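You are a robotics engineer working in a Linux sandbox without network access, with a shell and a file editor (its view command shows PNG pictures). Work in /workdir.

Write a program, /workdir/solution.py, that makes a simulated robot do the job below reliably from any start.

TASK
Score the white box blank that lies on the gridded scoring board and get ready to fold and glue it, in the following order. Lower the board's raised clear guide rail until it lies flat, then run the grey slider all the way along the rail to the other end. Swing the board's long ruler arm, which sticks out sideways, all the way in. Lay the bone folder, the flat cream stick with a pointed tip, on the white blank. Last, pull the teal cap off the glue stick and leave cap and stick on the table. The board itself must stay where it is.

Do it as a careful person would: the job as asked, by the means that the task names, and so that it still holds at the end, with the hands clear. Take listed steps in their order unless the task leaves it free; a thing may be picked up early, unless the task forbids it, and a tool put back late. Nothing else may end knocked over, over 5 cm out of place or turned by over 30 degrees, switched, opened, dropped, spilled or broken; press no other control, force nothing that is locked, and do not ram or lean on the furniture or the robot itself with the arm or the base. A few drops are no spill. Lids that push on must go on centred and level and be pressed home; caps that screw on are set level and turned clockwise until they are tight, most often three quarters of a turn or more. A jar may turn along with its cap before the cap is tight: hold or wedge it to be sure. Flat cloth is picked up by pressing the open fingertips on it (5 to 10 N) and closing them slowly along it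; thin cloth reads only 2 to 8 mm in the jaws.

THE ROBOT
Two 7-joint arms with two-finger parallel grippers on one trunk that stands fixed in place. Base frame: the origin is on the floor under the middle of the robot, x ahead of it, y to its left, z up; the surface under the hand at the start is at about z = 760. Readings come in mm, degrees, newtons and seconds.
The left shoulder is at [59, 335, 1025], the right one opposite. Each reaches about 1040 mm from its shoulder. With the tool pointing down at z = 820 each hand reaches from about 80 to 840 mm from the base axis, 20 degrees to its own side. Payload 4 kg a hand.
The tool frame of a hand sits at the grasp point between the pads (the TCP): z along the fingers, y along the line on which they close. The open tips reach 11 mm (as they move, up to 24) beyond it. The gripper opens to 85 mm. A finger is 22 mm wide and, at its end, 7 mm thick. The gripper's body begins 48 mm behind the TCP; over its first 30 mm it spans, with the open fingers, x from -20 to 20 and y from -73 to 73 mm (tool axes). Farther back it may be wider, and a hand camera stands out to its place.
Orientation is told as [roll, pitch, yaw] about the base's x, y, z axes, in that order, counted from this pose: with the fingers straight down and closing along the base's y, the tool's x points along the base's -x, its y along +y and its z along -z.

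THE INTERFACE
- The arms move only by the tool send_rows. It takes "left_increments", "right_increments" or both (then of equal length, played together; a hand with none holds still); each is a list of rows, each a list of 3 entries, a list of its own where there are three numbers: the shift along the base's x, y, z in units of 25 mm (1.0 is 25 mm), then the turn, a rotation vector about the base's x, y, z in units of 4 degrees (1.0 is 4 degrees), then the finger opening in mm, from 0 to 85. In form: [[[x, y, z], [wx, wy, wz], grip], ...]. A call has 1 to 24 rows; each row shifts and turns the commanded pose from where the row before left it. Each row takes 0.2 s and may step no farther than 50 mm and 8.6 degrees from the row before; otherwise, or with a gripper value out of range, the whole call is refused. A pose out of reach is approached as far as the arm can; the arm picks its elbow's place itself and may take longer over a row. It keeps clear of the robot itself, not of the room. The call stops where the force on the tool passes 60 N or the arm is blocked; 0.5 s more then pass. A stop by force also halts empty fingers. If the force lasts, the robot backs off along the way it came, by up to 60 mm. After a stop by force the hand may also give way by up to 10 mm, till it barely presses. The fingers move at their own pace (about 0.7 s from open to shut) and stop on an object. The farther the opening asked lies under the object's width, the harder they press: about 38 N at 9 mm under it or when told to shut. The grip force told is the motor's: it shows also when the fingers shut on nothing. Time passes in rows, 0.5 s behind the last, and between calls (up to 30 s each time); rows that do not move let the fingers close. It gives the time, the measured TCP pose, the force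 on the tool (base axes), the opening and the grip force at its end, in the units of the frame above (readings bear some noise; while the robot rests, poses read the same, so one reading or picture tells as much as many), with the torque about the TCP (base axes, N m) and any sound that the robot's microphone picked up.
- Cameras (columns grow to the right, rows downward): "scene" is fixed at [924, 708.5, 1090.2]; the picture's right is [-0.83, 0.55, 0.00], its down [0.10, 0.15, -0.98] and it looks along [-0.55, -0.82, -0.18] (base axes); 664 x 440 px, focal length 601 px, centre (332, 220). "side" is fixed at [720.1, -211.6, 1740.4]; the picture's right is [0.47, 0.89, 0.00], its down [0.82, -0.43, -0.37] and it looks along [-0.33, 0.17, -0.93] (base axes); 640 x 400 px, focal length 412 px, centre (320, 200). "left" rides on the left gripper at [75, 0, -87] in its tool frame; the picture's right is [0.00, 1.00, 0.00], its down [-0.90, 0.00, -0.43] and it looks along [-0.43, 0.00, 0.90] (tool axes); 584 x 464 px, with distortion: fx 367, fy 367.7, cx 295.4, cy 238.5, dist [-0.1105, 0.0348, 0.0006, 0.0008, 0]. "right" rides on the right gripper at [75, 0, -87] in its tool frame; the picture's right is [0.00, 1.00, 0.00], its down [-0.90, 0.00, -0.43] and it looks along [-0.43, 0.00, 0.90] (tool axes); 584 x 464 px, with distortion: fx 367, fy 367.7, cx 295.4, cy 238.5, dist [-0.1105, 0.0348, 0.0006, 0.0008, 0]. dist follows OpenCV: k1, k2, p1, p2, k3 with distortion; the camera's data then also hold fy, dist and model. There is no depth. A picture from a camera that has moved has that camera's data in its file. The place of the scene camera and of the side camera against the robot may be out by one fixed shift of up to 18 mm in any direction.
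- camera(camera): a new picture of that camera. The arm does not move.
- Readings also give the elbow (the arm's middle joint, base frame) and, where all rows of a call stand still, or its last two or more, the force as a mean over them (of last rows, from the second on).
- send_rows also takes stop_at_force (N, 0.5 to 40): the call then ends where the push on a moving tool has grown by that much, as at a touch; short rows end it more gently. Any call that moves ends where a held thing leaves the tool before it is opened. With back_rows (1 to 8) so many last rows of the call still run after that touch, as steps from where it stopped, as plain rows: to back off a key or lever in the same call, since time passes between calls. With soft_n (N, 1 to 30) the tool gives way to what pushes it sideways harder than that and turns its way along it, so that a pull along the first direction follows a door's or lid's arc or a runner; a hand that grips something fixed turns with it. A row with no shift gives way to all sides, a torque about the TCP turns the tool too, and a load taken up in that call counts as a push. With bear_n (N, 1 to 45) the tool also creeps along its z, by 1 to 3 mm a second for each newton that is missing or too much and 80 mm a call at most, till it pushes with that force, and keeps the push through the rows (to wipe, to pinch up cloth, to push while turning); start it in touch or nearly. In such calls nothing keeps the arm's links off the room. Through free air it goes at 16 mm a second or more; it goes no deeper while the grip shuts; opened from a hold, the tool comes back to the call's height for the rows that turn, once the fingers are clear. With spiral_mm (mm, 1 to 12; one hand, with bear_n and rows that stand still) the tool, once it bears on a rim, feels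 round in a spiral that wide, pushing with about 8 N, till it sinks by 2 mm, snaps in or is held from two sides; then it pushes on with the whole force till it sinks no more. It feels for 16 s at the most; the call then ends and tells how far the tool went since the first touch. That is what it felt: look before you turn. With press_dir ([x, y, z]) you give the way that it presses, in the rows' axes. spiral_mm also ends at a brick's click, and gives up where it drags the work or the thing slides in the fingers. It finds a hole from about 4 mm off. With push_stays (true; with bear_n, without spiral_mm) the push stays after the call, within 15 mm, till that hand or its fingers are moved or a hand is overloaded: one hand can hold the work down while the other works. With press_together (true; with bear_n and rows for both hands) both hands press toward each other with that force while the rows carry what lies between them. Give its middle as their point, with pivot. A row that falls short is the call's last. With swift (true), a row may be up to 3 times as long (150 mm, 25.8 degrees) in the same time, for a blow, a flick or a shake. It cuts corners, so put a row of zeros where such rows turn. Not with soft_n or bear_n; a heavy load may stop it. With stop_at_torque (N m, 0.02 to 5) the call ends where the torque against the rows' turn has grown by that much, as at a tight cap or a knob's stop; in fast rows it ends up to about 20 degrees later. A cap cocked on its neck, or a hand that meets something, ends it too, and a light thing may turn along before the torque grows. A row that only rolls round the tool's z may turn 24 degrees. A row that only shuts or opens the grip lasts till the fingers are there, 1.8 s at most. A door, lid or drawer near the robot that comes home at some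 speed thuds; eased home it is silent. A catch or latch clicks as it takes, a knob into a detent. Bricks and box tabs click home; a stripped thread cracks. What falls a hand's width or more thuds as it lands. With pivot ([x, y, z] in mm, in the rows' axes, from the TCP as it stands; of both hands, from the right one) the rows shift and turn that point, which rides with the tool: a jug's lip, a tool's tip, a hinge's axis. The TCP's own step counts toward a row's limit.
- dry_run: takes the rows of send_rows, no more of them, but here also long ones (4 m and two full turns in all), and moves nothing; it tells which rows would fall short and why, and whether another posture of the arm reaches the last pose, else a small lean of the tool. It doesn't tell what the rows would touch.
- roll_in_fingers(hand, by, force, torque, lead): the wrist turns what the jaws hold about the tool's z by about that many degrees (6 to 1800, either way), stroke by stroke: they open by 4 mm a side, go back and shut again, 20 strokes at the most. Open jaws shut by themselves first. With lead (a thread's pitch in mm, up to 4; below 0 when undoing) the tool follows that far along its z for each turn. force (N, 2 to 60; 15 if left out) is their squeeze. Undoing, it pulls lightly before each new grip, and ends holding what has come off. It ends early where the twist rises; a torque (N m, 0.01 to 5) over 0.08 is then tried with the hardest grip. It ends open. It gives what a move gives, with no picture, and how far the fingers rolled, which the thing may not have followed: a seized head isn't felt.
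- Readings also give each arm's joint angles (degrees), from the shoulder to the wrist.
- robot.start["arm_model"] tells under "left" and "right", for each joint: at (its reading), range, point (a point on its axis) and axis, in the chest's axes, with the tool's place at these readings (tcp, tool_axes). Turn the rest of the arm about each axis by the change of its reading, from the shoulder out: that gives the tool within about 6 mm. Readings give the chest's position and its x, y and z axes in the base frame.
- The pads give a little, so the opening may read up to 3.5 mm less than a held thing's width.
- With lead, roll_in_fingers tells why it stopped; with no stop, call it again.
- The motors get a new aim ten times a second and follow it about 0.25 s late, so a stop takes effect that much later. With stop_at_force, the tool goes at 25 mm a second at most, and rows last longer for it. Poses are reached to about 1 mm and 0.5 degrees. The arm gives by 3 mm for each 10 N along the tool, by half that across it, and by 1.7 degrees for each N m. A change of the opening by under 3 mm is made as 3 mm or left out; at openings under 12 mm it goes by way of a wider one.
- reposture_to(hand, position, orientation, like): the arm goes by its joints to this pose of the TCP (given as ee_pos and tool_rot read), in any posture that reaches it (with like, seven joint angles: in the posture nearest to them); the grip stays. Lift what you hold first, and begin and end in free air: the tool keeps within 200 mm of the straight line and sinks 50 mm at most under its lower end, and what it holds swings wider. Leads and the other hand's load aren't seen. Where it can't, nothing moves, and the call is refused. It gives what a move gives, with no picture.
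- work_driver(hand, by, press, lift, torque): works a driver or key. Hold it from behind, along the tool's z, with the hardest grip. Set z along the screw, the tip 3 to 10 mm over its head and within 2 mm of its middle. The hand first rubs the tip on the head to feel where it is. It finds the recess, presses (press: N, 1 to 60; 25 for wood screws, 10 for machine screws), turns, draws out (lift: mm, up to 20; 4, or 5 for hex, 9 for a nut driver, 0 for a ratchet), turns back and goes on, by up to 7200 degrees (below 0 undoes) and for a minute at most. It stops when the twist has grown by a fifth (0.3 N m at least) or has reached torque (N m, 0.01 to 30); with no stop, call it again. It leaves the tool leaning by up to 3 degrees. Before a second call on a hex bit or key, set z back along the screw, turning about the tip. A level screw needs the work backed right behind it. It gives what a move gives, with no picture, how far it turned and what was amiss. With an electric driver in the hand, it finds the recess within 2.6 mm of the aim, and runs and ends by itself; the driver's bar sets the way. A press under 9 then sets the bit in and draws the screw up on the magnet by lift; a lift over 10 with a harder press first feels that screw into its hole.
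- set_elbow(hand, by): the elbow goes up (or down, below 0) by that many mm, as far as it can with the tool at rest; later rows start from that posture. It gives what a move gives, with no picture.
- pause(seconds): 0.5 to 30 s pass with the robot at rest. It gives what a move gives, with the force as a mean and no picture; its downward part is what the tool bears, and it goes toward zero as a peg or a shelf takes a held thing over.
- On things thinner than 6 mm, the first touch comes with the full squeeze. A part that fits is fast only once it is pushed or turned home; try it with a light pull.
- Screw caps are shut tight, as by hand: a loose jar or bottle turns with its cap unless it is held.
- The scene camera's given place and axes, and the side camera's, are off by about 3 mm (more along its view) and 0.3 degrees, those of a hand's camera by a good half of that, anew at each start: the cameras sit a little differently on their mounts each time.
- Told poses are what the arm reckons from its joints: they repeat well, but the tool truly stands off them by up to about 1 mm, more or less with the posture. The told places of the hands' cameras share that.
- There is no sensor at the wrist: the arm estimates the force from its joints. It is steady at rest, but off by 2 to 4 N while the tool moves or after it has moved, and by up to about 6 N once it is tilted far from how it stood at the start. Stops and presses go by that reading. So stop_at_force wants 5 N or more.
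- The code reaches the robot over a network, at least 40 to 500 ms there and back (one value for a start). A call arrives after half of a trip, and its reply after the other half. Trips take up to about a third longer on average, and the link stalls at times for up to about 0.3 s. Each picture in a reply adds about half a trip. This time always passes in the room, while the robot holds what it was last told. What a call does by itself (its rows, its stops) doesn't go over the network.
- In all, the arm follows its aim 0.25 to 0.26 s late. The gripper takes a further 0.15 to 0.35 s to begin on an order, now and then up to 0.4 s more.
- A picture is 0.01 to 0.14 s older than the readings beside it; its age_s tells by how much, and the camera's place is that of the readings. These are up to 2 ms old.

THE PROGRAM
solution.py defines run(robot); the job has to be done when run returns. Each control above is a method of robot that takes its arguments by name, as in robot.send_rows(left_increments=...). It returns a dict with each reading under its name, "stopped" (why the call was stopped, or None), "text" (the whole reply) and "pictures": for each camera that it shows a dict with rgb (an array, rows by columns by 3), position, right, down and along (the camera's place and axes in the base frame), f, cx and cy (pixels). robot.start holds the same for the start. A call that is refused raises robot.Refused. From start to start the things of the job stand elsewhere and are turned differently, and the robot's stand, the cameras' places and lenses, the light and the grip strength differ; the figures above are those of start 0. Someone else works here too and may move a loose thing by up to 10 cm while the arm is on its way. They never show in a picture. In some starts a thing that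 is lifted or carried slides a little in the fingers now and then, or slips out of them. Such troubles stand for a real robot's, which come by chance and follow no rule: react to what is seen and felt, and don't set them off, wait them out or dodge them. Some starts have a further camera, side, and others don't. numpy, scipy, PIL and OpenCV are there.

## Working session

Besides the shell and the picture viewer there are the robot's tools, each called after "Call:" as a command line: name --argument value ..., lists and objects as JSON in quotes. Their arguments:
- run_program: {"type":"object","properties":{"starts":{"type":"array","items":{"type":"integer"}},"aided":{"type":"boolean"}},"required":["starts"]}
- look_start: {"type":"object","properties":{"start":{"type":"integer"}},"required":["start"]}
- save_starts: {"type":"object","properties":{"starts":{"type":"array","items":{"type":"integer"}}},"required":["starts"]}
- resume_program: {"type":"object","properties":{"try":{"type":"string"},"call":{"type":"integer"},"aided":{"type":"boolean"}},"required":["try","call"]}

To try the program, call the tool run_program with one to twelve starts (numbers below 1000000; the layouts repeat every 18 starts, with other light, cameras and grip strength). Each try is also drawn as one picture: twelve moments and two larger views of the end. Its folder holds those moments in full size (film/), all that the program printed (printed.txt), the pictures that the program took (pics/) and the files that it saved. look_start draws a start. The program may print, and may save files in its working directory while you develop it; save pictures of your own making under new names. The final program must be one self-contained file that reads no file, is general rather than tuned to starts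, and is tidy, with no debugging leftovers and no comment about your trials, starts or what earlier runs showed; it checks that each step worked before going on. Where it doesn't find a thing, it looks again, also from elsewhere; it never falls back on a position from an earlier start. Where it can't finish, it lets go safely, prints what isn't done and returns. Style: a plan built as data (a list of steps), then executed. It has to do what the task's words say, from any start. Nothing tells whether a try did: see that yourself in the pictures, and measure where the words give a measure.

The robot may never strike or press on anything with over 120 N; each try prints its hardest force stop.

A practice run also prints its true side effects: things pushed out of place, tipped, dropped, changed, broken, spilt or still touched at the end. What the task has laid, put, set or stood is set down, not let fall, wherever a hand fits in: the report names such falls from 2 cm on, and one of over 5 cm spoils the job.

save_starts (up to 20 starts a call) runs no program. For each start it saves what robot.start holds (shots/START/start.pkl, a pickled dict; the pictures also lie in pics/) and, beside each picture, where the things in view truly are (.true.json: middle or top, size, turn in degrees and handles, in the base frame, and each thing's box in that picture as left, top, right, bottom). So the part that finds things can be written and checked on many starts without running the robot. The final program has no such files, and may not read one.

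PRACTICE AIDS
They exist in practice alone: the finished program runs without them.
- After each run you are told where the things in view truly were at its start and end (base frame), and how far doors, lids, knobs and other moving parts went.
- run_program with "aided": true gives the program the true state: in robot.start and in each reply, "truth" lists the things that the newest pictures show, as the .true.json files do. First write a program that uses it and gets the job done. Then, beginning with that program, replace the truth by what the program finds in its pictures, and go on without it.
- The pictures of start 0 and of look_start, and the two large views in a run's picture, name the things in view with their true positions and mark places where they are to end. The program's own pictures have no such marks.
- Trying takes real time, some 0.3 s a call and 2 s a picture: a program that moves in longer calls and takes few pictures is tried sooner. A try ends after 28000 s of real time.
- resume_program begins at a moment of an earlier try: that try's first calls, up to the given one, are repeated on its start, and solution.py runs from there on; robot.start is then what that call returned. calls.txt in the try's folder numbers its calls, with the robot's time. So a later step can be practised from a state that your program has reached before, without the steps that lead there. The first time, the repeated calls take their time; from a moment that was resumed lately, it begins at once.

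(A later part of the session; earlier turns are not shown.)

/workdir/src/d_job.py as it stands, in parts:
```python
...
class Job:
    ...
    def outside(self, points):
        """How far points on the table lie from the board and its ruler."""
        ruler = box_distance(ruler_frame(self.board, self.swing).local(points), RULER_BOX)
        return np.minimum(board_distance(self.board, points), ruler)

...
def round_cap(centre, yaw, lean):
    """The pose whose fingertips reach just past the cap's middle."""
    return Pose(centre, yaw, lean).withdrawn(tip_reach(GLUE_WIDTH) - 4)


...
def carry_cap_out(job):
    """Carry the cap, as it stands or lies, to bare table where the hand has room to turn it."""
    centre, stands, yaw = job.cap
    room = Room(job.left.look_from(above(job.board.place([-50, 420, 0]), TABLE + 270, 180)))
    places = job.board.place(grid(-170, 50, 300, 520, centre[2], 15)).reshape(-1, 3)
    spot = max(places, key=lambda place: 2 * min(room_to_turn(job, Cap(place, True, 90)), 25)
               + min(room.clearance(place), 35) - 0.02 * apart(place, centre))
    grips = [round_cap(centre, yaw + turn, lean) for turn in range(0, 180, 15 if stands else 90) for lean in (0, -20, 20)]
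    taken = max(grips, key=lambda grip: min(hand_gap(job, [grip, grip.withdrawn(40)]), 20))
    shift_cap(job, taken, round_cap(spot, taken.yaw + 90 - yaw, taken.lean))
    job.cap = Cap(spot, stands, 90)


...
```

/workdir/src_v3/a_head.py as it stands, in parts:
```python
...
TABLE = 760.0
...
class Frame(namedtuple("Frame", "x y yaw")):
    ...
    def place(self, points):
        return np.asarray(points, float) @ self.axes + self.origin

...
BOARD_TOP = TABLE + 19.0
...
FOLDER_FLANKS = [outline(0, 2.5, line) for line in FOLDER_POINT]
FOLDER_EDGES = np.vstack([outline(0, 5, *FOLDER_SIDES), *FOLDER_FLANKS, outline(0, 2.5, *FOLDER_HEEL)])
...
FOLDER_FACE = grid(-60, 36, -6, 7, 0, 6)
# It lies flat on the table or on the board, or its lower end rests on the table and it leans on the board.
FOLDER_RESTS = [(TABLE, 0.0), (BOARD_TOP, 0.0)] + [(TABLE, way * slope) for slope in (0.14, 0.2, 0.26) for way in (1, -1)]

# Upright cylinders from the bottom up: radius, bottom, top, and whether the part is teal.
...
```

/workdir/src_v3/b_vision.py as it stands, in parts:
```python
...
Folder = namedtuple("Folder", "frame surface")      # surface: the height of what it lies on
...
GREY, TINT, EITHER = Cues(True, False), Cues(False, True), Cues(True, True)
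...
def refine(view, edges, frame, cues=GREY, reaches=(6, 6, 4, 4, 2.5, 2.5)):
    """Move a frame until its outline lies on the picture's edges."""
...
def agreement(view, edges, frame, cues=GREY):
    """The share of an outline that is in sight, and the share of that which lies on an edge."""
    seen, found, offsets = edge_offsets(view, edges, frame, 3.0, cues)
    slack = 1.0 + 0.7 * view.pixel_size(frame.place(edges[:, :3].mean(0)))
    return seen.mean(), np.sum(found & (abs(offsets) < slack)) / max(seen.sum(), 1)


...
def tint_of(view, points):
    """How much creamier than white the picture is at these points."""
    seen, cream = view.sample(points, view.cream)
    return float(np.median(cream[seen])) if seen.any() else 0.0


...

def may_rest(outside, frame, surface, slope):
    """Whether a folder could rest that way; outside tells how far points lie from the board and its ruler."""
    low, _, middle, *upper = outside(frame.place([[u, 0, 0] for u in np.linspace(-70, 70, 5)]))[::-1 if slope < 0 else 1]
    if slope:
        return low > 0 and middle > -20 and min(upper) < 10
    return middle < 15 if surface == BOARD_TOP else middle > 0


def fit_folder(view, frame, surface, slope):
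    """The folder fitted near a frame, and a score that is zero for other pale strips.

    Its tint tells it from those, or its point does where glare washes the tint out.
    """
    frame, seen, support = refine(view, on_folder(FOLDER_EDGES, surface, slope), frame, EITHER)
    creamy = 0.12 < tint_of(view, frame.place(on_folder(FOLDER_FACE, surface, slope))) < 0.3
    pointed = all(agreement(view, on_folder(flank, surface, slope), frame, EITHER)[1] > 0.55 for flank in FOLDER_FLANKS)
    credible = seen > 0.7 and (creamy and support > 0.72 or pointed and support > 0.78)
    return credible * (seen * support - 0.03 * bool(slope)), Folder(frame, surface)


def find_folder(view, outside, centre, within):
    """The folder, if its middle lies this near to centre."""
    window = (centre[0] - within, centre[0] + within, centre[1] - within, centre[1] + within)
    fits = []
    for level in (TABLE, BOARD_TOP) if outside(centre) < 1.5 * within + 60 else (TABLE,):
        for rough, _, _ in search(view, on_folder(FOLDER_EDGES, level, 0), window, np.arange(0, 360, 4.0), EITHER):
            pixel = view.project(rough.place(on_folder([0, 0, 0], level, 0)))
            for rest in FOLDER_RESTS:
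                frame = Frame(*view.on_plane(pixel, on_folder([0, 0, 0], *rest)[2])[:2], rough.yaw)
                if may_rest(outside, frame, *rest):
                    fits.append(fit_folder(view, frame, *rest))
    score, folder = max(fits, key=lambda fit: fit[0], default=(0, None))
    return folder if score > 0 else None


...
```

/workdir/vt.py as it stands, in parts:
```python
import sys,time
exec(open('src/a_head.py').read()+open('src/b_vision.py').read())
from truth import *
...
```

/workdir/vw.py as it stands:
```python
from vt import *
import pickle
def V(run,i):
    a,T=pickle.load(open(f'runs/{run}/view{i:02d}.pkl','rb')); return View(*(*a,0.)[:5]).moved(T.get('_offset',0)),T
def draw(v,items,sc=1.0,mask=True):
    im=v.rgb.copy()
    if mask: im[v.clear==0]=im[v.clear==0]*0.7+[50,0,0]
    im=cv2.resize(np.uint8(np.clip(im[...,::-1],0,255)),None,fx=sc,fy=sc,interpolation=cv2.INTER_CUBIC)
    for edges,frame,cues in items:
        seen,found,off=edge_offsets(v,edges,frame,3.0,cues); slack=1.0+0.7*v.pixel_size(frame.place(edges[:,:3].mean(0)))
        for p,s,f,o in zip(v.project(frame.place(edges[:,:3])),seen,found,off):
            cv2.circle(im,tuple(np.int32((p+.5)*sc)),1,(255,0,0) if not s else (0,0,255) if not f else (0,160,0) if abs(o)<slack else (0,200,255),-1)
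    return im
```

View /workdir/v/a.png

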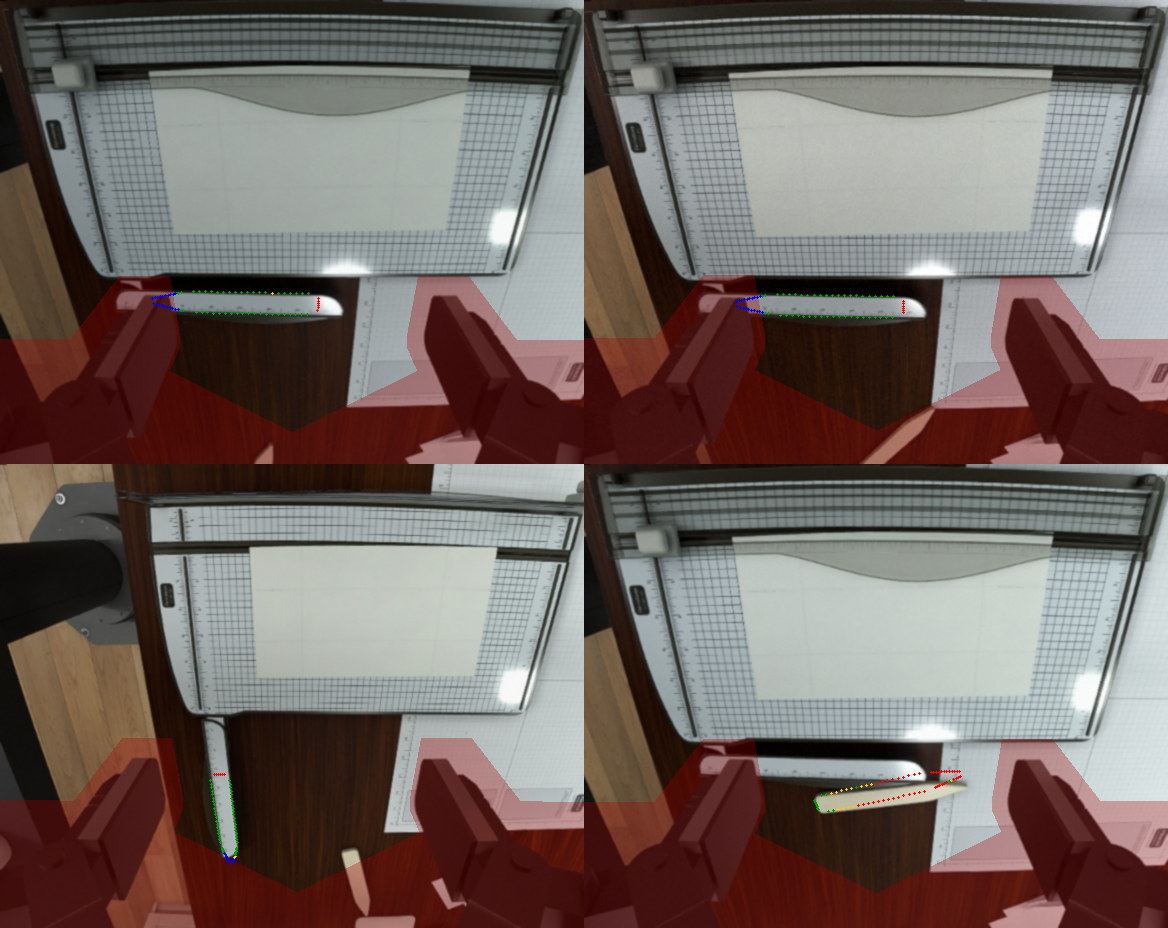

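```bash
cd /workdir && python3 - <<'P'
p='src/b_vision.py'
s=open(p).read()
old=s[s.index("def may_rest("):s.index("def find_folder(")]
new='''def may_rest(outside, frame, surface, slope):
    """Whether a folder could rest that way; outside tells how far points lie from the board and its ruler."""
    uphill = np.linspace(-70, 70, 5) * (-1 if slope < 0 else 1)
    low, _, middle, *upper = outside(frame.place([[u, 0, 0] for u in uphill]))
    if slope:
        return low > 0 and middle > -20 and min(upper) < 10
    return middle < 15 if surface == BOARD_TOP else middle > 0


def fit_folder(view, frame, surface, slope):
    """The folder fitted near a frame, and a score that is zero for other pale strips.

    Its tint tells it from those, or its point does where glare washes the tint out.
    """
    lifted = partial(on_folder, surface=surface, slope=slope)
    frame, seen, support = refine(view, lifted(FOLDER_EDGES), frame, EITHER)
    creamy = 0.12 < tint_of(view, frame.place(lifted(FOLDER_FACE))) < 0.3
    pointed = all(np.prod(agreement(view, lifted(flank), frame, EITHER)) > 0.55 for flank in FOLDER_FLANKS)
    credible = seen > 0.7 and (creamy and support > 0.72 or pointed and support > 0.78)
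    return credible * (seen * support - 0.03 * bool(slope)), Folder(frame, surface)


'''
s=s.replace(old,new)
open(p,'w').write(s)
p='src/a_head.py'
s=open(p).read()
s=s.replace("""FOLDER_RESTS = [(TABLE, 0.0), (BOARD_TOP, 0.0)] + [(TABLE, way * slope) for slope in (0.14, 0.2, 0.26) for way in (1, -1)]
""","""FOLDER_SLOPES = (0.14, -0.14, 0.2, -0.2, 0.26, -0.26)
FOLDER_RESTS = [(TABLE, 0.0), (BOARD_TOP, 0.0)] + [(TABLE, slope) for slope in FOLDER_SLOPES]
""")
open(p,'w').write(s)
p='src/d_job.py'
s=open(p).read()
s=s.replace("""    grips = [round_cap(centre, yaw + turn, lean) for turn in range(0, 180, 15 if stands else 90) for lean in (0, -20, 20)]
""","""    turns = range(0, 180, 15 if stands else 90)
    grips = [round_cap(centre, yaw + turn, lean) for turn in turns for lean in (0, -20, 20)]
""")
open(p,'w').write(s)
P
./build.sh; awk 'length>120{print FILENAME": "FNR": "length}' solution.py; nproc
for pat in 'runs/010_*' 'runs/012_*' 'runs/021_start11* runs/021_start12[1-3]' 'runs/021_start12[4-9]' ; do (python3 t28.py all $pat > "v/r_$(echo $pat | md5sum | cut -c1-4).txt" 2>&1 &) ; done; python3 t28.py all 'runs/02[2-6]_*' > v/r_last.txt 2>&1; sleep 60; pgrep -f t28.py | wc -l
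```

```text
1319 solution.py
2
Still running in the background as job /tmp/bash_jobs.1000/b22c70a05f04 (pid 4900).
```

```bash
cd /workdir && cat /tmp/bash_jobs.1000/b22c70a05f04/stdout; pgrep -f t28.py | wc -l; cat v/r_*.txt | sed 's/np.float64//g' | cut -c1-170
```

```text
1319 solution.py
2
0
0
010_start101 1 ([516.0, -268.0, 763.0], 0) -> None 4.5s BAD [0. 0.]
010_start101 2 ([516.0, -268.0, 763.0], 0) -> None 3.3s BAD [0. 0.]
010_start101 3 ([516.0, -268.0, 763.0], 0) -> None 3.7s BAD [0. 0.]
010_start101 4 ([516.0, -268.0, 763.0], 0) -> None 4.1s BAD [0. 0.]
010_start101 7 ([516.0, -268.0, 763.0], 0) -> None 2.9s BAD [0.54 0.18]
010_start101 22 ([516.0, -268.0, 763.0], 0) -> None 3.0s BAD [0.56 0.1 ]
010_start101 39 ([516.0, -268.0, 763.0], 0) -> None 3.7s BAD [0.54 0.16]
010_start101 54 ([516.0, -268.0, 763.0], 0) -> None 3.8s BAD [0.54 0.11]
010_start101 71 ([516.0, -268.0, 763.0], 0) -> None 3.9s BAD [0.57 0.  ]
010_start102 1 ([620.0, -375.0, 763.0], 0) -> None 3.7s BAD [0. 0.]
010_start102 2 ([620.0, -375.0, 763.0], 0) -> None 3.1s BAD [0. 0.]
010_start102 3 ([620.0, -375.0, 763.0], 0) -> None 2.8s BAD [0. 0.]
010_start102 4 ([620.0, -375.0, 763.0], 0) -> None 3.0s BAD [0. 0.]
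010_start102 5 ([620.0, -375.0, 763.0], 0) -> None 3.7s BAD [0.54 0.05]
010_start102 7 ([620.0, -375.0, 763.0], 0) -> None 3.0s BAD [0.5  0.03]
010_start102 8 ([620.0, -375.0, 763.0], 0) -> None 3.2s BAD [0.13 0.67]
010_start103 1 ([517.0, -396.0, 763.0], 0) -> None 3.5s BAD [0. 0.]
010_start103 2 ([517.0, -396.0, 763.0], 0) -> None 3.2s BAD [0. 0.]
010_start103 3 ([517.0, -396.0, 763.0], 0) -> None 3.6s BAD [0. 0.]
010_start103 4 ([517.0, -396.0, 763.0], 0) -> None 3.3s BAD [0. 0.]
010_start103 5 ([517.0, -396.0, 763.0], 0) -> None 3.2s BAD [0.49 0.18]
010_start103 7 ([517.0, -396.0, 763.0], 0) -> None 2.6s BAD [0.47 0.45]
010_start103 8 ([517.0, -396.0, 763.0], 0) -> None 2.4s BAD [0. 0.]
010_start104 1 ([537.0, -314.0, 763.0], 0) -> None 2.7s BAD [0. 0.]
010_start104 2 ([537.0, -314.0, 763.0], 0) -> None 1.5s BAD [0. 0.]
010_start104 3 ([537.0, -314.0, 763.0], 0) -> None 1.5s BAD [0. 0.]
010_start104 4 ([537.0, -314.0, 763.0], 0) -> None 1.7s BAD [0.64 1.  ]
010_start104 6 ([537.0, -314.0, 763.0], 0) -> None 1.5s BAD [0.64 1.  ]
010_start104 7 ([537.0, -314.0, 763.0], 0) -> None 2.4s BAD [0. 0.]
010_start105 1 ([576.0, -473.0, 763.0], 0) -> None 1.4s BAD [0. 0.]
010_start105 2 ([576.0, -473.0, 763.0], 0) -> None 1.5s BAD [0. 0.]
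010_start105 3 ([576.0, -473.0, 763.0], 0) -> None 1.5s BAD [0. 0.]
010_start105 4 ([576.0, -473.0, 763.0], 0) -> None 1.4s BAD [0. 0.]
010_start105 5 ([576.0, -473.0, 763.0], 0) -> None 1.7s BAD [0.41 1.  ]
010_start105 7 ([576.0, -473.0, 763.0], 0) -> None 1.8s BAD [0.41 1.  ]
010_start105 8 ([576.0, -473.0, 763.0], 0) -> None 1.8s BAD [0. 0.]
010_start105 10 ([510.0, -420.0, 763.0], 0) -> None 0.5s BAD [0.57 0.  ]
010_start106 1 ([475.0, -316.0, 763.0], 0) -> None 2.1s BAD [0. 0.]
010_start106 2 ([475.0, -316.0, 763.0], 0) -> None 1.6s BAD [0. 0.]
010_start106 3 ([475.0, -316.0, 763.0], 0) -> None 1.5s BAD [0. 0.]
010_start106 4 ([475.0, -316.0, 763.0], 0) -> None 1.9s BAD [0. 0.]
010_start106 5 ([475.0, -316.0, 763.0], 0) -> None 1.6s BAD [0. 0.]
010_start106 13 ([499.0, -351.0, 763.0], 0) -> None 1.4s BAD [0. 0.]
010_start107 1 ([561.0, -276.0, 763.0], 0) -> None 1.4s BAD [0. 0.]
010_start107 2 ([561.0, -276.0, 763.0], 0) -> None 1.5s BAD [0. 0.]
010_start107 3 ([561.0, -276.0, 763.0], 0) -> None 1.9s BAD [0. 0.]
010_start107 4 ([561.0, -276.0, 763.0], 0) -> None 1.8s BAD [0. 0.]
010_start107 7 ([561.0, -276.0, 763.0], 0) -> None 2.8s BAD [0.59 1.  ]
010_start107 11 ([571.0, -342.0, 763.0], 0) -> None 1.7s BAD [0.67 1.  ]
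010_start107 12 ([571.0, -342.0, 763.0], 0) -> None 1.8s BAD [0.13 0.33]
010_start109 1 ([570.0, -363.0, 763.0], 0) -> None 2.5s BAD [0. 0.]
010_start109 2 ([570.0, -363.0, 763.0], 0) -> None 1.3s BAD [0. 0.]
010_start109 3 ([570.0, -363.0, 763.0], 0) -> None 1.4s BAD [0. 0.]
010_start109 4 ([570.0, -363.0, 763.0], 0) -> None 2.1s BAD [0.21 0.93]
010_start109 6 ([570.0, -363.0, 763.0], 0) -> None 2.1s BAD [0.34 0.79]
010_start109 7 ([570.0, -363.0, 763.0], 0) -> None 1.9s BAD [0. 0.]
021_start124 1 ([475.0, -316.0, 763.0], 0) -> None 6.4s BAD [0.63 0.86]
021_start124 2 ([475.0, -316.0, 763.0], 0) -> None 5.4s BAD [0. 0.]
021_start124 3 ([475.0, -316.0, 763.0], 0) -> None 3.9s BAD [0. 0.]
021_start124 4 ([475.0, -316.0, 763.0], 0) -> None 3.6s BAD [0. 0.]
021_start124 5 ([475.0, -316.0, 763.0], 0) -> None 3.1s BAD [0. 0.]
021_start124 12 ([479.0, -362.0, 763.0], 0) -> None 2.7s BAD [0.9 1. ]
021_start124 14 ([479.0, -362.0, 763.0], 0) -> None 2.6s BAD [0.91 0.98]
021_start124 15 ([479.0, -362.0, 763.0], 0) -> None 2.6s BAD [0.9 1. ]
021_start124 16 ([479.0, -362.0, 763.0], 0) -> None 2.5s BAD [0. 0.]
021_start125 2 ([561.0, -277.0, 763.0], 0) -> None 4.3s BAD [0. 0.]
021_start125 3 ([561.0, -277.0, 763.0], 0) -> None 2.2s BAD [0. 0.]
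021_start125 4 ([561.0, -277.0, 763.0], 0) -> None 2.6s BAD [0. 0.]
021_start125 5 ([561.0, -277.0, 763.0], 0) -> None 3.1s BAD [0. 0.]
021_start125 8 ([561.0, -277.0, 763.0], 0) -> None 3.3s BAD [0.57 1.  ]
021_start125 12 ([579.0, -341.0, 763.0], 0) -> None 2.8s BAD [0.61 1.  ]
021_start125 14 ([579.0, -341.0, 763.0], 0) -> None 2.6s BAD [0.63 1.  ]
021_start125 15 ([579.0, -341.0, 763.0], 0) -> None 2.8s BAD [0.21 1.  ]
021_start126 2 ([494.0, -271.0, 763.0], 0) -> None 3.3s BAD [0. 0.]
021_start126 3 ([494.0, -271.0, 763.0], 0) -> None 2.4s BAD [0. 0.]
021_start126 4 ([494.0, -271.0, 763.0], 0) -> None 2.3s BAD [0. 0.]
021_start126 5 ([494.0, -271.0, 763.0], 0) -> None 2.3s BAD [0. 0.]
021_start126 12 ([518.0, -351.0, 763.0], 0) -> None 2.8s BAD [0.76 0.96]
021_start126 14 ([518.0, -351.0, 763.0], 0) -> None 2.4s BAD [0.8  0.98]
021_start126 15 ([518.0, -351.0, 763.0], 0) -> None 2.3s BAD [0. 0.]
021_start127 1 ([570.0, -363.0, 763.0], 0) -> None 3.1s BAD [0.56 1.  ]
021_start127 2 ([570.0, -363.0, 763.0], 0) -> None 3.0s BAD [0. 0.]
021_start127 3 ([570.0, -363.0, 763.0], 0) -> None 2.4s BAD [0. 0.]
021_start127 4 ([570.0, -363.0, 763.0], 0) -> None 2.3s BAD [0. 0.]
021_start127 5 ([570.0, -363.0, 763.0], 0) -> None 2.9s BAD [0. 0.]
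021_start127 6 ([570.0, -363.0, 763.0], 0) -> None 3.3s BAD [0.26 1.  ]
021_start127 8 ([570.0, -363.0, 763.0], 0) -> None 2.5s BAD [0.2 1. ]
021_start127 10 ([570.0, -363.0, 763.0], 0) -> None 3.2s BAD [0.24 1.  ]
021_start127 11 ([570.0, -363.0, 763.0], 0) -> None 2.7s BAD [0.17 1.  ]
021_start127 12 ([570.0, -363.0, 763.0], 0) -> None 3.2s BAD [0. 0.]
021_start127 15 ([569.0, -320.0, 763.0], 0) -> None 3.5s BAD [0. 0.]
021_start127 17 ([569.0, -320.0, 763.0], 0) -> None 2.6s BAD [0. 0.]
021_start129 1 ([341.0, -400.0, 763.0], 0) -> None 4.7s BAD [0. 0.]
021_start129 2 ([341.0, -400.0, 763.0], 0) -> None 4.3s BAD [0. 0.]
021_start129 3 ([341.0, -400.0, 763.0], 0) -> None 3.7s BAD [0. 0.]
021_start129 4 ([341.0, -400.0, 763.0], 0) -> None 2.5s BAD [0. 0.]
021_start129 5 ([341.0, -400.0, 763.0], 0) -> None 2.2s BAD [0. 0.]
021_start129 6 ([341.0, -400.0, 763.0], 0) -> None 2.7s BAD [0.26 1.  ]
021_start129 8 ([341.0, -400.0, 763.0], 0) -> None 2.5s BAD [0.26 1.  ]
021_start129 10 ([341.0, -400.0, 763.0], 0) -> None 2.8s BAD [0.26 1.  ]
021_start129 11 ([341.0, -400.0, 763.0], 0) -> None 2.5s BAD [0.26 1.  ]
021_start129 12 ([341.0, -400.0, 763.0], 0) -> None 2.3s BAD [0. 0.]
021_start117 1 ([486.0, -313.0, 763.0], 0) -> None 5.6s BAD [0.79 1.  ]
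021_start117 2 ([486.0, -313.0, 763.0], 0) -> None 4.1s BAD [0. 0.]
021_start117 3 ([486.0, -313.0, 763.0], 0) -> None 3.2s BAD [0. 0.]
021_start117 4 ([486.0, -313.0, 763.0], 0) -> None 4.0s BAD [0. 0.]
021_start117 11 ([511.0, -351.0, 763.0], 0) -> None 2.8s BAD [0.63 1.  ]
021_start117 13 ([511.0, -351.0, 763.0], 0) -> None 2.6s BAD [0.61 1.  ]
021_start117 14 ([511.0, -351.0, 763.0], 0) -> None 2.7s BAD [0. 0.]
021_start118 1 ([501.0, -399.0, 763.0], 0) -> None 3.8s BAD [0.36 1.  ]
021_start118 2 ([501.0, -399.0, 763.0], 0) -> None 3.5s BAD [0. 0.]
021_start118 3 ([501.0, -399.0, 763.0], 0) -> None 2.7s BAD [0. 0.]
021_start118 4 ([501.0, -399.0, 763.0], 0) -> None 3.1s BAD [0. 0.]
021_start118 5 ([501.0, -399.0, 763.0], 0) -> None 3.2s BAD [0. 0.]
021_start118 6 ([501.0, -399.0, 763.0], 0) -> None 2.5s BAD [0.6 1. ]
021_start118 8 ([501.0, -399.0, 763.0], 0) -> None 2.6s BAD [0.61 1.  ]
021_start118 10 ([501.0, -399.0, 763.0], 0) -> None 3.3s BAD [0.63 1.  ]
021_start118 11 ([501.0, -399.0, 763.0], 0) -> None 2.9s BAD [0.61 1.  ]
021_start118 12 ([501.0, -399.0, 763.0], 0) -> None 2.9s BAD [0. 0.]
021_start121 1 ([517.0, -396.0, 763.0], 0) -> None 3.1s BAD [0.07 1.  ]
021_start121 2 ([517.0, -396.0, 763.0], 0) -> None 4.1s BAD [0. 0.]
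021_start121 3 ([517.0, -396.0, 763.0], 0) -> None 3.2s BAD [0. 0.]
021_start121 4 ([517.0, -396.0, 763.0], 0) -> None 2.4s BAD [0. 0.]
021_start121 5 ([517.0, -396.0, 763.0], 0) -> None 2.1s BAD [0. 0.]
021_start121 6 ([517.0, -396.0, 763.0], 0) -> None 3.0s BAD [0.5 0.6]
021_start121 8 ([517.0, -396.0, 763.0], 0) -> None 2.9s BAD [0.51 0.17]
021_start121 10 ([517.0, -396.0, 763.0], 0) -> None 2.3s BAD [0.49 0.56]
021_start121 11 ([517.0, -396.0, 763.0], 0) -> None 3.0s BAD [0. 0.]
021_start122 1 ([537.0, -314.0, 763.0], 0) -> None 3.5s BAD [0.87 0.98]
021_start122 2 ([537.0, -314.0, 763.0], 0) -> None 3.7s BAD [0. 0.]
021_start122 3 ([537.0, -314.0, 763.0], 0) -> None 2.2s BAD [0. 0.]
021_start122 4 ([537.0, -314.0, 763.0], 0) -> None 2.0s BAD [0. 0.]
021_start122 5 ([537.0, -314.0, 763.0], 0) -> None 1.9s BAD [0. 0.]
021_start122 6 ([537.0, -314.0, 763.0], 0) -> None 2.6s BAD [0.64 1.  ]
021_start122 8 ([537.0, -314.0, 763.0], 0) -> None 3.2s BAD [0.64 0.91]
021_start122 10 ([537.0, -314.0, 763.0], 0) -> None 3.4s BAD [0.67 1.  ]
021_start122 11 ([537.0, -314.0, 763.0], 0) -> None 2.8s BAD [0. 0.]
021_start122 15 ([549.0, -135.0, 763.0], 0) -> None 2.2s BAD [0. 0.]
021_start122 16 ([549.0, -135.0, 763.0], 0) -> None 2.0s BAD [0. 0.]
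021_start122 17 ([549.0, -135.0, 763.0], 0) -> None 3.2s BAD [0. 0.]
021_start122 18 ([549.0, -135.0, 763.0], 0) -> None 3.6s BAD [0. 0.]
021_start122 24 ([559.0, 12.0, 782.0], 0) -> None 2.7s BAD [0. 0.]
021_start122 25 ([559.0, 12.0, 782.0], 0) -> None 3.0s BAD [0. 0.]
021_start122 26 ([559.0, 12.0, 782.0], 0) -> None 3.3s BAD [0. 0.]
021_start122 27 ([559.0, 12.0, 782.0], 0) -> None 3.2s BAD [0. 0.]
021_start122 28 ([559.0, 12.0, 782.0], 0) -> None 3.8s BAD [0. 0.]
021_start123 1 ([576.0, -473.0, 763.0], 0) -> None 3.9s BAD [0. 0.]
021_start123 2 ([576.0, -473.0, 763.0], 0) -> None 2.3s BAD [0. 0.]
021_start123 3 ([576.0, -473.0, 763.0], 0) -> None 2.4s BAD [0. 0.]
021_start123 4 ([576.0, -473.0, 763.0], 0) -> None 2.9s BAD [0. 0.]
021_start123 5 ([576.0, -473.0, 763.0], 0) -> None 2.2s BAD [0. 0.]
021_start123 6 ([576.0, -473.0, 763.0], 0) -> None 3.0s BAD [0.36 1.  ]
021_start123 8 ([576.0, -473.0, 763.0], 0) -> None 3.2s BAD [0.37 1.  ]
021_start123 10 ([576.0, -473.0, 763.0], 0) -> None 2.9s BAD [0.39 1.  ]
021_start123 11 ([576.0, -473.0, 763.0], 0) -> None 3.9s BAD [0.37 1.  ]
021_start123 12 ([576.0, -473.0, 763.0], 0) -> None 3.3s BAD [0. 0.]
021_start123 14 ([533.0, -556.0, 763.0], 0) -> None 0.6s BAD [0.33 0.61]
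012_start101 2 ([516.0, -268.0, 763.0], 0) -> None 5.1s BAD [0. 0.]
012_start101 3 ([516.0, -268.0, 763.0], 0) -> None 4.1s BAD [0. 0.]
012_start101 4 ([516.0, -268.0, 763.0], 0) -> None 3.5s BAD [0. 0.]
012_start101 5 ([516.0, -268.0, 763.0], 0) -> None 3.3s BAD [0. 0.]
012_start101 8 ([516.0, -268.0, 763.0], 0) -> None 3.1s BAD [0.49 1.  ]
012_start101 10 ([510.0, -306.0, 763.0], 0) -> ([-8.3, -5.7], (0.2), 760.0) 1.6s BAD [0.89 0.  ]
012_start101 18 ([510.0, -331.0, 763.0], 0) -> None 2.4s BAD [0. 0.]
012_start102 1 ([620.0, -375.0, 763.0], 0) -> None 3.7s BAD [0.06 0.75]
012_start102 2 ([620.0, -375.0, 763.0], 0) -> None 3.1s BAD [0. 0.]
012_start102 3 ([620.0, -375.0, 763.0], 0) -> None 2.6s BAD [0. 0.]
012_start102 4 ([620.0, -375.0, 763.0], 0) -> None 2.9s BAD [0. 0.]
012_start102 5 ([620.0, -375.0, 763.0], 0) -> None 3.1s BAD [0.53 0.03]
012_start102 7 ([620.0, -375.0, 763.0], 0) -> None 2.5s BAD [0.56 0.05]
012_start102 9 ([620.0, -375.0, 763.0], 0) -> None 2.6s BAD [0.56 0.05]
012_start102 10 ([620.0, -375.0, 763.0], 0) -> None 3.2s BAD [0.51 0.03]
012_start102 11 ([620.0, -375.0, 763.0], 0) -> None 3.2s BAD [0.09 0.67]
012_start105 1 ([576.0, -473.0, 763.0], 0) -> None 3.2s BAD [0. 0.]
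012_start105 2 ([576.0, -473.0, 763.0], 0) -> None 3.3s BAD [0. 0.]
012_start105 3 ([576.0, -473.0, 763.0], 0) -> None 3.4s BAD [0. 0.]
012_start105 4 ([576.0, -473.0, 763.0], 0) -> None 3.1s BAD [0. 0.]
012_start105 5 ([576.0, -473.0, 763.0], 0) -> None 2.7s BAD [0. 0.]
012_start105 6 ([576.0, -473.0, 763.0], 0) -> None 2.4s BAD [0.37 1.  ]
012_start105 8 ([576.0, -473.0, 763.0], 0) -> None 2.3s BAD [0.4 1. ]
012_start105 10 ([576.0, -473.0, 763.0], 0) -> None 2.7s BAD [0.41 1.  ]
012_start105 11 ([576.0, -473.0, 763.0], 0) -> None 3.0s BAD [0. 0.]
012_start105 13 ([578.0, -380.0, 763.0], 0) -> None 0.9s BAD [0.46 1.  ]
012_start105 14 ([578.0, -380.0, 763.0], 0) -> None 1.8s BAD [0.51 1.  ]
012_start105 15 ([578.0, -380.0, 763.0], 0) -> None 2.0s BAD [0.41 1.  ]
012_start105 20 ([606.0, -74.0, 782.0], 0) -> None 2.3s BAD [0. 0.]
012_start105 21 ([606.0, -74.0, 782.0], 0) -> None 1.7s BAD [0. 0.]
012_start105 22 ([606.0, -74.0, 782.0], 0) -> None 2.9s BAD [0. 0.]
012_start105 23 ([606.0, -74.0, 782.0], 0) -> None 2.7s BAD [0. 0.]
012_start105 24 ([606.0, -74.0, 782.0], 0) -> None 3.3s BAD [0.29 1.  ]
012_start110 1 ([419.0, -457.0, 763.0], 0) -> None 3.2s BAD [0. 0.]
012_start110 2 ([419.0, -457.0, 763.0], 0) -> None 3.2s BAD [0. 0.]
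012_start110 3 ([419.0, -457.0, 763.0], 0) -> None 2.5s BAD [0. 0.]
012_start110 4 ([419.0, -457.0, 763.0], 0) -> None 2.5s BAD [0. 0.]
012_start110 5 ([419.0, -457.0, 763.0], 0) -> None 2.8s BAD [0. 0.]
012_start110 6 ([419.0, -457.0, 763.0], 0) -> None 2.9s BAD [0. 0.]
012_start110 8 ([419.0, -457.0, 763.0], 0) -> None 2.6s BAD [0. 0.]
012_start110 10 ([419.0, -457.0, 763.0], 0) -> None 2.7s BAD [0. 0.]
012_start110 11 ([419.0, -457.0, 763.0], 0) -> None 2.7s BAD [0. 0.]
012_start110 13 ([471.0, -407.0, 763.0], 0) -> None 0.7s BAD [0.43 0.73]
012_start111 1 ([342.0, -400.0, 763.0], 0) -> None 3.9s BAD [0. 0.]
012_start111 2 ([342.0, -400.0, 763.0], 0) -> None 4.3s BAD [0. 0.]
012_start111 3 ([342.0, -400.0, 763.0], 0) -> None 3.3s BAD [0. 0.]
012_start111 4 ([342.0, -400.0, 763.0], 0) -> None 3.8s BAD [0. 0.]
012_start111 5 ([342.0, -400.0, 763.0], 0) -> None 3.5s BAD [0.27 1.  ]
012_start111 7 ([342.0, -400.0, 763.0], 0) -> None 2.6s BAD [0.26 1.  ]
012_start111 9 ([342.0, -400.0, 763.0], 0) -> None 3.6s BAD [0.24 1.  ]
012_start111 10 ([342.0, -400.0, 763.0], 0) -> None 3.1s BAD [0. 0.]
012_start111 29 ([342.0, -400.0, 763.0], 0) -> None 1.8s BAD [0. 0.]
012_start111 31 ([342.0, -400.0, 763.0], 0) -> None 1.8s BAD [0. 0.]
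012_start111 50 ([342.0, -400.0, 763.0], 0) -> None 1.9s BAD [0. 0.]
012_start111 52 ([342.0, -400.0, 763.0], 0) -> None 1.8s BAD [0. 0.]
012_start111 71 ([342.0, -400.0, 763.0], 0) -> None 2.5s BAD [0. 0.]
012_start111 73 ([342.0, -400.0, 763.0], 0) -> None 2.3s BAD [0. 0.]
012_start111 92 ([342.0, -400.0, 763.0], 0) -> None 2.2s BAD [0. 0.]
012_start111 94 ([342.0, -400.0, 763.0], 0) -> None 2.5s BAD [0. 0.]
012_start112 2 ([569.0, -247.0, 763.0], 0) -> None 1.6s BAD [0. 0.]
012_start112 3 ([569.0, -247.0, 763.0], 0) -> None 1.8s BAD [0. 0.]
012_start112 4 ([569.0, -247.0, 763.0], 0) -> None 1.7s BAD [0. 0.]
012_start112 5 ([569.0, -247.0, 763.0], 0) -> None 1.7s BAD [0. 0.]
012_start112 8 ([569.0, -247.0, 763.0], 0) -> None 1.6s BAD [0.43 0.  ]
012_start112 12 ([624.0, -351.0, 763.0], 0) -> None 1.8s BAD [0.5  0.17]
012_start112 14 ([624.0, -351.0, 763.0], 0) -> None 2.1s BAD [0.53 0.16]
012_start112 15 ([624.0, -351.0, 763.0], 0) -> None 2.0s BAD [0. 0.]
012_start113 1 ([544.0, -470.0, 763.0], 0) -> None 1.4s BAD [0. 0.]
012_start113 2 ([544.0, -470.0, 763.0], 0) -> None 1.4s BAD [0. 0.]
012_start113 3 ([544.0, -470.0, 763.0], 0) -> None 1.0s BAD [0. 0.]
012_start113 4 ([544.0, -470.0, 763.0], 0) -> None 1.0s BAD [0. 0.]
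012_start113 5 ([544.0, -470.0, 763.0], 0) -> None 1.1s BAD [0. 0.]
012_start113 6 ([544.0, -470.0, 763.0], 0) -> None 1.1s BAD [0.27 1.  ]
012_start113 8 ([544.0, -470.0, 763.0], 0) -> None 1.1s BAD [0.26 1.  ]
012_start113 10 ([544.0, -470.0, 763.0], 0) -> None 1.8s BAD [0.27 1.  ]
012_start113 11 ([544.0, -470.0, 763.0], 0) -> None 1.2s BAD [0. 0.]
012_start114 1 ([405.0, -411.0, 763.0], 0) -> None 1.4s BAD [0. 0.]
012_start114 2 ([405.0, -411.0, 763.0], 0) -> None 1.4s BAD [0. 0.]
012_start114 3 ([405.0, -411.0, 763.0], 0) -> None 1.1s BAD [0. 0.]
012_start114 4 ([405.0, -411.0, 763.0], 0) -> None 1.0s BAD [0. 0.]
012_start114 5 ([405.0, -411.0, 763.0], 0) -> None 1.0s BAD [0. 0.]
012_start114 6 ([405.0, -411.0, 763.0], 0) -> None 1.1s BAD [0.81 1.  ]
012_start114 8 ([405.0, -411.0, 763.0], 0) -> None 1.1s BAD [0.79 1.  ]
012_start114 10 ([405.0, -411.0, 763.0], 0) -> None 1.1s BAD [0.81 1.  ]
012_start114 11 ([405.0, -411.0, 763.0], 0) -> None 1.1s BAD [0. 0.]
012_start115 1 ([558.0, -326.0, 763.0], 0) -> None 1.4s BAD [0.84 1.  ]
012_start115 2 ([558.0, -326.0, 763.0], 0) -> None 1.4s BAD [0. 0.]
012_start115 3 ([558.0, -326.0, 763.0], 0) -> None 1.2s BAD [0. 0.]
012_start115 4 ([558.0, -326.0, 763.0], 0) -> None 1.0s BAD [0. 0.]
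012_start115 5 ([558.0, -326.0, 763.0], 0) -> None 1.0s BAD [0. 0.]
012_start115 16 ([579.0, -350.0, 763.0], 0) -> None 1.1s BAD [0.03 1.  ]
012_start115 20 ([610.0, 11.0, 782.0], 0) -> None 0.8s BAD [0. 0.]
012_start115 21 ([610.0, 11.0, 782.0], 0) -> None 0.8s BAD [0. 0.]
012_start115 22 ([610.0, 11.0, 782.0], 0) -> None 1.3s BAD [0. 0.]
012_start115 23 ([610.0, 11.0, 782.0], 0) -> None 1.5s BAD [0. 0.]
012_start115 24 ([610.0, 11.0, 782.0], 0) -> None 1.6s BAD [0. 0.]
012_start116 1 ([633.0, -365.0, 763.0], 0) -> None 1.5s BAD [0.2  0.64]
012_start116 2 ([633.0, -365.0, 763.0], 0) -> None 1.4s BAD [0. 0.]
012_start116 3 ([633.0, -365.0, 763.0], 0) -> None 1.1s BAD [0. 0.]
012_start116 4 ([633.0, -365.0, 763.0], 0) -> None 1.4s BAD [0. 0.]
012_start116 5 ([633.0, -365.0, 763.0], 0) -> None 1.2s BAD [0. 0.]
012_start116 6 ([633.0, -365.0, 763.0], 0) -> None 1.1s BAD [0.41 0.21]
012_start116 8 ([633.0, -365.0, 763.0], 0) -> None 1.2s BAD [0.39 0.22]
012_start116 10 ([633.0, -365.0, 763.0], 0) -> None 1.2s BAD [0.4  0.21]
012_start116 11 ([633.0, -365.0, 763.0], 0) -> None 1.4s BAD [0.39 0.22]
012_start116 12 ([633.0, -365.0, 763.0], 0) -> None 1.2s BAD [0. 0.]
022_start118 1 ([562.0, -151.0, 763.0], 0) -> ([-0.8, -7.5], (6.6), 760.0) 5.2s BAD [1.   0.83]
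023_start118 1 ([562.0, -151.0, 763.0], 0) -> ([-0.8, -7.4], (6.6), 760.0) 2.9s BAD [1.   0.84]
023_start118 7 ([560.0, -176.0, 763.0], 0) -> None 4.5s BAD [0. 0.]
023_start118 8 ([560.0, -176.0, 763.0], 0) -> None 4.1s BAD [0. 0.]
023_start118 14 ([560.0, -176.0, 763.0], 0) -> None 3.8s BAD [0. 0.]
023_start118 15 ([560.0, -176.0, 763.0], 0) -> None 3.3s BAD [0. 0.]
023_start118 18 ([560.0, -176.0, 763.0], 0) -> None 3.0s BAD [0. 0.]
023_start118 19 ([560.0, -176.0, 763.0], 0) -> None 2.8s BAD [0.03 1.  ]
023_start118 20 ([560.0, -176.0, 763.0], 0) -> None 1.3s BAD [0. 0.]
023_start118 24 ([560.0, -176.0, 763.0], 0) -> None 3.7s BAD [0. 0.]
023_start118 25 ([560.0, -176.0, 763.0], 0) -> None 3.1s BAD [0. 0.]
023_start118 28 ([560.0, -176.0, 763.0], 0) -> None 3.0s BAD [0. 0.]
023_start118 29 ([560.0, -176.0, 763.0], 0) -> None 4.1s BAD [0. 0.]
023_start118 30 ([560.0, -176.0, 763.0], 0) -> None 1.9s BAD [0. 0.]
023_start118 34 ([560.0, -176.0, 763.0], 0) -> None 3.6s BAD [0. 0.]
023_start118 35 ([560.0, -176.0, 763.0], 0) -> None 3.7s BAD [0. 0.]
023_start118 38 ([560.0, -176.0, 763.0], 0) -> None 3.9s BAD [0. 0.]
023_start118 39 ([560.0, -176.0, 763.0], 0) -> None 3.3s BAD [0. 0.]
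023_start118 40 ([560.0, -176.0, 763.0], 0) -> None 1.7s BAD [0. 0.]
023_start118 44 ([560.0, -176.0, 763.0], 0) -> None 3.4s BAD [0. 0.]
023_start118 45 ([560.0, -176.0, 763.0], 0) -> None 2.8s BAD [0. 0.]
023_start118 48 ([560.0, -176.0, 763.0], 0) -> None 3.4s BAD [0. 0.]
023_start118 49 ([560.0, -176.0, 763.0], 0) -> None 3.3s BAD [0. 0.]
023_start118 50 ([560.0, -176.0, 763.0], 0) -> None 2.1s BAD [0. 0.]
023_start118 54 ([560.0, -176.0, 763.0], 0) -> None 4.2s BAD [0. 0.]
023_start118 55 ([560.0, -176.0, 763.0], 0) -> None 3.6s BAD [0. 0.]
023_start118 61 ([560.0, -176.0, 763.0], 0) -> None 3.3s BAD [0. 0.]
023_start118 62 ([560.0, -176.0, 763.0], 0) -> None 3.4s BAD [0. 0.]
023_start118 65 ([560.0, -176.0, 763.0], 0) -> None 2.9s BAD [0.01 1.  ]
023_start118 66 ([560.0, -176.0, 763.0], 0) -> None 3.1s BAD [0. 0.]
023_start118 67 ([560.0, -176.0, 763.0], 0) -> None 1.5s BAD [0. 0.]
023_start118 71 ([560.0, -176.0, 763.0], 0) -> None 3.4s BAD [0. 0.]
023_start118 72 ([560.0, -176.0, 763.0], 0) -> None 3.2s BAD [0. 0.]
023_start118 75 ([560.0, -176.0, 763.0], 0) -> None 3.7s BAD [0.03 1.  ]
023_start118 76 ([560.0, -176.0, 763.0], 0) -> None 2.8s BAD [0.03 1.  ]
023_start118 77 ([560.0, -176.0, 763.0], 0) -> None 1.3s BAD [0. 0.]
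023_start118 81 ([560.0, -176.0, 763.0], 0) -> None 2.9s BAD [0. 0.]
023_start118 82 ([560.0, -176.0, 763.0], 0) -> None 2.7s BAD [0. 0.]
023_start118 85 ([560.0, -176.0, 763.0], 0) -> None 1.7s BAD [0.01 1.  ]
023_start118 86 ([560.0, -176.0, 763.0], 0) -> None 1.4s BAD [0. 0.]
023_start118 87 ([560.0, -176.0, 763.0], 0) -> None 1.1s BAD [0. 0.]
023_start118 91 ([560.0, -176.0, 763.0], 0) -> None 1.9s BAD [0. 0.]
023_start118 92 ([560.0, -176.0, 763.0], 0) -> None 2.1s BAD [0. 0.]
023_start118 98 ([560.0, -176.0, 763.0], 0) -> None 1.8s BAD [0. 0.]
023_start118 99 ([560.0, -176.0, 763.0], 0) -> None 2.3s BAD [0. 0.]
024_start118 1 ([562.0, -151.0, 763.0], 0) -> ([-0.8, -7.4], (6.6), 760.0) 1.8s BAD [1.   0.84]
024_start118 12 ([560.0, -119.0, 783.0], 6) -> ([-5.3, 2.1], (2.4), 779.0) 2.2s BAD [1.   0.64]
024_start118 13 ([560.0, -119.0, 783.0], 6) -> ([-6.9, 0.6], (-5.1), 760.0) 2.1s BAD [1.   0.84]
024_start118 20 ([557.0, -92.0, 771.0], 90) -> None 2.5s BAD [1.   0.27]
024_start118 21 ([557.0, -92.0, 771.0], 90) -> None 1.3s BAD [1.   0.19]
024_start118 22 ([557.0, -92.0, 771.0], 90) -> None 1.1s BAD [1.   0.14]
024_start118 23 ([557.0, -92.0, 771.0], 90) -> None 2.4s BAD [0. 0.]
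024_start118 24 ([557.0, -92.0, 771.0], 90) -> None 2.3s BAD [0. 0.]
024_start118 25 ([557.0, -92.0, 771.0], 90) -> None 1.5s BAD [0.9  0.21]
024_start118 26 ([557.0, -92.0, 771.0], 90) -> None 2.7s BAD [1.   0.24]
024_start118 27 ([557.0, -92.0, 771.0], 90) -> None 1.8s BAD [0. 0.]
024_start118 28 ([557.0, -92.0, 771.0], 90) -> None 1.4s BAD [0. 0.]
024_start118 29 ([557.0, -92.0, 771.0], 90) -> None 1.1s BAD [0. 0.]
024_start118 30 ([557.0, -92.0, 771.0], 90) -> None 1.7s BAD [1.   0.09]
024_start118 31 ([557.0, -92.0, 771.0], 90) -> None 1.5s BAD [1.   0.19]
024_start118 32 ([557.0, -92.0, 771.0], 90) -> None 1.5s BAD [1.   0.14]
024_start118 33 ([557.0, -92.0, 771.0], 90) -> None 1.8s BAD [0. 0.]
024_start118 34 ([557.0, -92.0, 771.0], 90) -> None 1.4s BAD [0. 0.]
024_start118 35 ([557.0, -92.0, 771.0], 90) -> None 2.6s BAD [0.8  0.23]
024_start118 36 ([557.0, -92.0, 771.0], 90) -> None 2.7s BAD [1.   0.21]
024_start118 37 ([557.0, -92.0, 771.0], 90) -> None 2.7s BAD [0. 0.]
024_start118 38 ([557.0, -92.0, 771.0], 90) -> None 1.8s BAD [0. 0.]
024_start118 39 ([557.0, -92.0, 771.0], 90) -> None 1.0s BAD [0. 0.]
024_start118 40 ([557.0, -92.0, 771.0], 90) -> None 1.9s BAD [1.   0.26]
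024_start118 41 ([557.0, -92.0, 771.0], 90) -> None 2.4s BAD [1.   0.17]
024_start118 42 ([557.0, -92.0, 771.0], 90) -> None 1.8s BAD [1.   0.19]
024_start118 43 ([557.0, -92.0, 771.0], 90) -> None 2.1s BAD [0. 0.]
024_start118 44 ([557.0, -92.0, 771.0], 90) -> None 2.4s BAD [0. 0.]
024_start118 45 ([557.0, -92.0, 771.0], 90) -> None 2.5s BAD [0.74 0.25]
024_start118 46 ([557.0, -92.0, 771.0], 90) -> None 3.0s BAD [1.   0.24]
024_start118 47 ([557.0, -92.0, 771.0], 90) -> None 2.0s BAD [0. 0.]
024_start118 48 ([557.0, -92.0, 771.0], 90) -> None 1.4s BAD [0. 0.]
024_start118 49 ([557.0, -92.0, 771.0], 90) -> None 1.2s BAD [0. 0.]
024_start118 50 ([557.0, -92.0, 771.0], 90) -> None 1.5s BAD [1.   0.09]
024_start118 51 ([557.0, -92.0, 771.0], 90) -> None 1.5s BAD [1.   0.19]
024_start118 52 ([557.0, -92.0, 771.0], 90) -> None 1.5s BAD [1.   0.19]
024_start118 53 ([557.0, -92.0, 771.0], 90) -> None 2.4s BAD [0. 0.]
024_start118 54 ([557.0, -92.0, 771.0], 90) -> None 1.6s BAD [0. 0.]
024_start118 55 ([557.0, -92.0, 771.0], 90) -> None 1.4s BAD [0.73 0.25]
024_start118 56 ([557.0, -92.0, 771.0], 90) -> None 1.4s BAD [1.   0.24]
024_start118 57 ([557.0, -92.0, 771.0], 90) -> None 1.3s BAD [0. 0.]
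024_start118 58 ([557.0, -92.0, 771.0], 90) -> None 1.4s BAD [0. 0.]
024_start118 59 ([557.0, -92.0, 771.0], 90) -> None 0.7s BAD [0. 0.]
024_start118 60 ([557.0, -92.0, 771.0], 90) -> None 1.1s BAD [1.   0.29]
024_start118 61 ([557.0, -92.0, 771.0], 90) -> None 1.1s BAD [1.   0.19]
024_start118 62 ([557.0, -92.0, 771.0], 90) -> None 0.9s BAD [1.   0.14]
024_start118 63 ([557.0, -92.0, 771.0], 90) -> None 1.3s BAD [0. 0.]
024_start118 64 ([557.0, -92.0, 771.0], 90) -> None 1.3s BAD [0. 0.]
024_start118 65 ([557.0, -92.0, 771.0], 90) -> None 1.4s BAD [0.79 0.24]
024_start118 66 ([557.0, -92.0, 771.0], 90) -> None 1.5s BAD [1.   0.24]
024_start118 67 ([557.0, -92.0, 771.0], 90) -> None 1.4s BAD [0. 0.]
024_start118 68 ([557.0, -92.0, 771.0], 90) -> None 1.3s BAD [0. 0.]
024_start118 69 ([557.0, -92.0, 771.0], 90) -> None 0.6s BAD [0. 0.]
024_start118 70 ([557.0, -92.0, 771.0], 90) -> None 1.0s BAD [1.  0.1]
024_start118 71 ([557.0, -92.0, 771.0], 90) -> None 1.0s BAD [1.   0.19]
024_start118 72 ([557.0, -92.0, 771.0], 90) -> None 0.9s BAD [1.   0.17]
024_start118 73 ([557.0, -92.0, 771.0], 90) -> None 1.3s BAD [0. 0.]
024_start118 74 ([557.0, -92.0, 771.0], 90) -> None 1.3s BAD [0. 0.]
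024_start118 75 ([557.0, -92.0, 771.0], 90) -> None 1.5s BAD [0.71 0.26]
024_start118 76 ([557.0, -92.0, 771.0], 90) -> None 1.4s BAD [1.   0.24]
024_start118 77 ([557.0, -92.0, 771.0], 90) -> None 1.4s BAD [0. 0.]
024_start118 78 ([557.0, -92.0, 771.0], 90) -> None 1.3s BAD [0. 0.]
024_start118 79 ([557.0, -92.0, 771.0], 90) -> None 0.6s BAD [0. 0.]
024_start118 80 ([557.0, -92.0, 771.0], 90) -> None 1.0s BAD [1.   0.27]
024_start118 81 ([557.0, -92.0, 771.0], 90) -> None 1.0s BAD [1.   0.17]
024_start118 82 ([557.0, -92.0, 771.0], 90) -> None 0.9s BAD [1.   0.17]
024_start118 83 ([557.0, -92.0, 771.0], 90) -> None 1.4s BAD [0. 0.]
024_start118 84 ([557.0, -92.0, 771.0], 90) -> None 1.3s BAD [0. 0.]
024_start118 85 ([557.0, -92.0, 771.0], 90) -> None 1.4s BAD [0.8  0.25]
024_start118 86 ([557.0, -92.0, 771.0], 90) -> None 1.4s BAD [1.   0.23]
024_start118 87 ([557.0, -92.0, 771.0], 90) -> None 1.4s BAD [0. 0.]
024_start118 88 ([557.0, -92.0, 771.0], 90) -> None 1.3s BAD [0. 0.]
024_start118 89 ([557.0, -92.0, 771.0], 90) -> None 0.6s BAD [0. 0.]
026_start118 41 ([608.0, -120.0, 775.0], 11) -> ([-1.2, 9.0], (-4.5), 760.0) 1.4s BAD [1.   0.29]
026_start118 45 ([609.0, -119.0, 775.0], 11) -> ([-0.2, 9.3], (-4.6), 760.0) 1.3s BAD [1.   0.26]
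026_start118 49 ([610.0, -119.0, 775.0], 11) -> ([-0.4, 9.4], (-4.8), 760.0) 1.4s BAD [1.   0.21]
026_start118 53 ([610.0, -120.0, 775.0], 11) -> ([-0.8, 8.6], (-4.7), 760.0) 1.8s BAD [1.   0.26]
```

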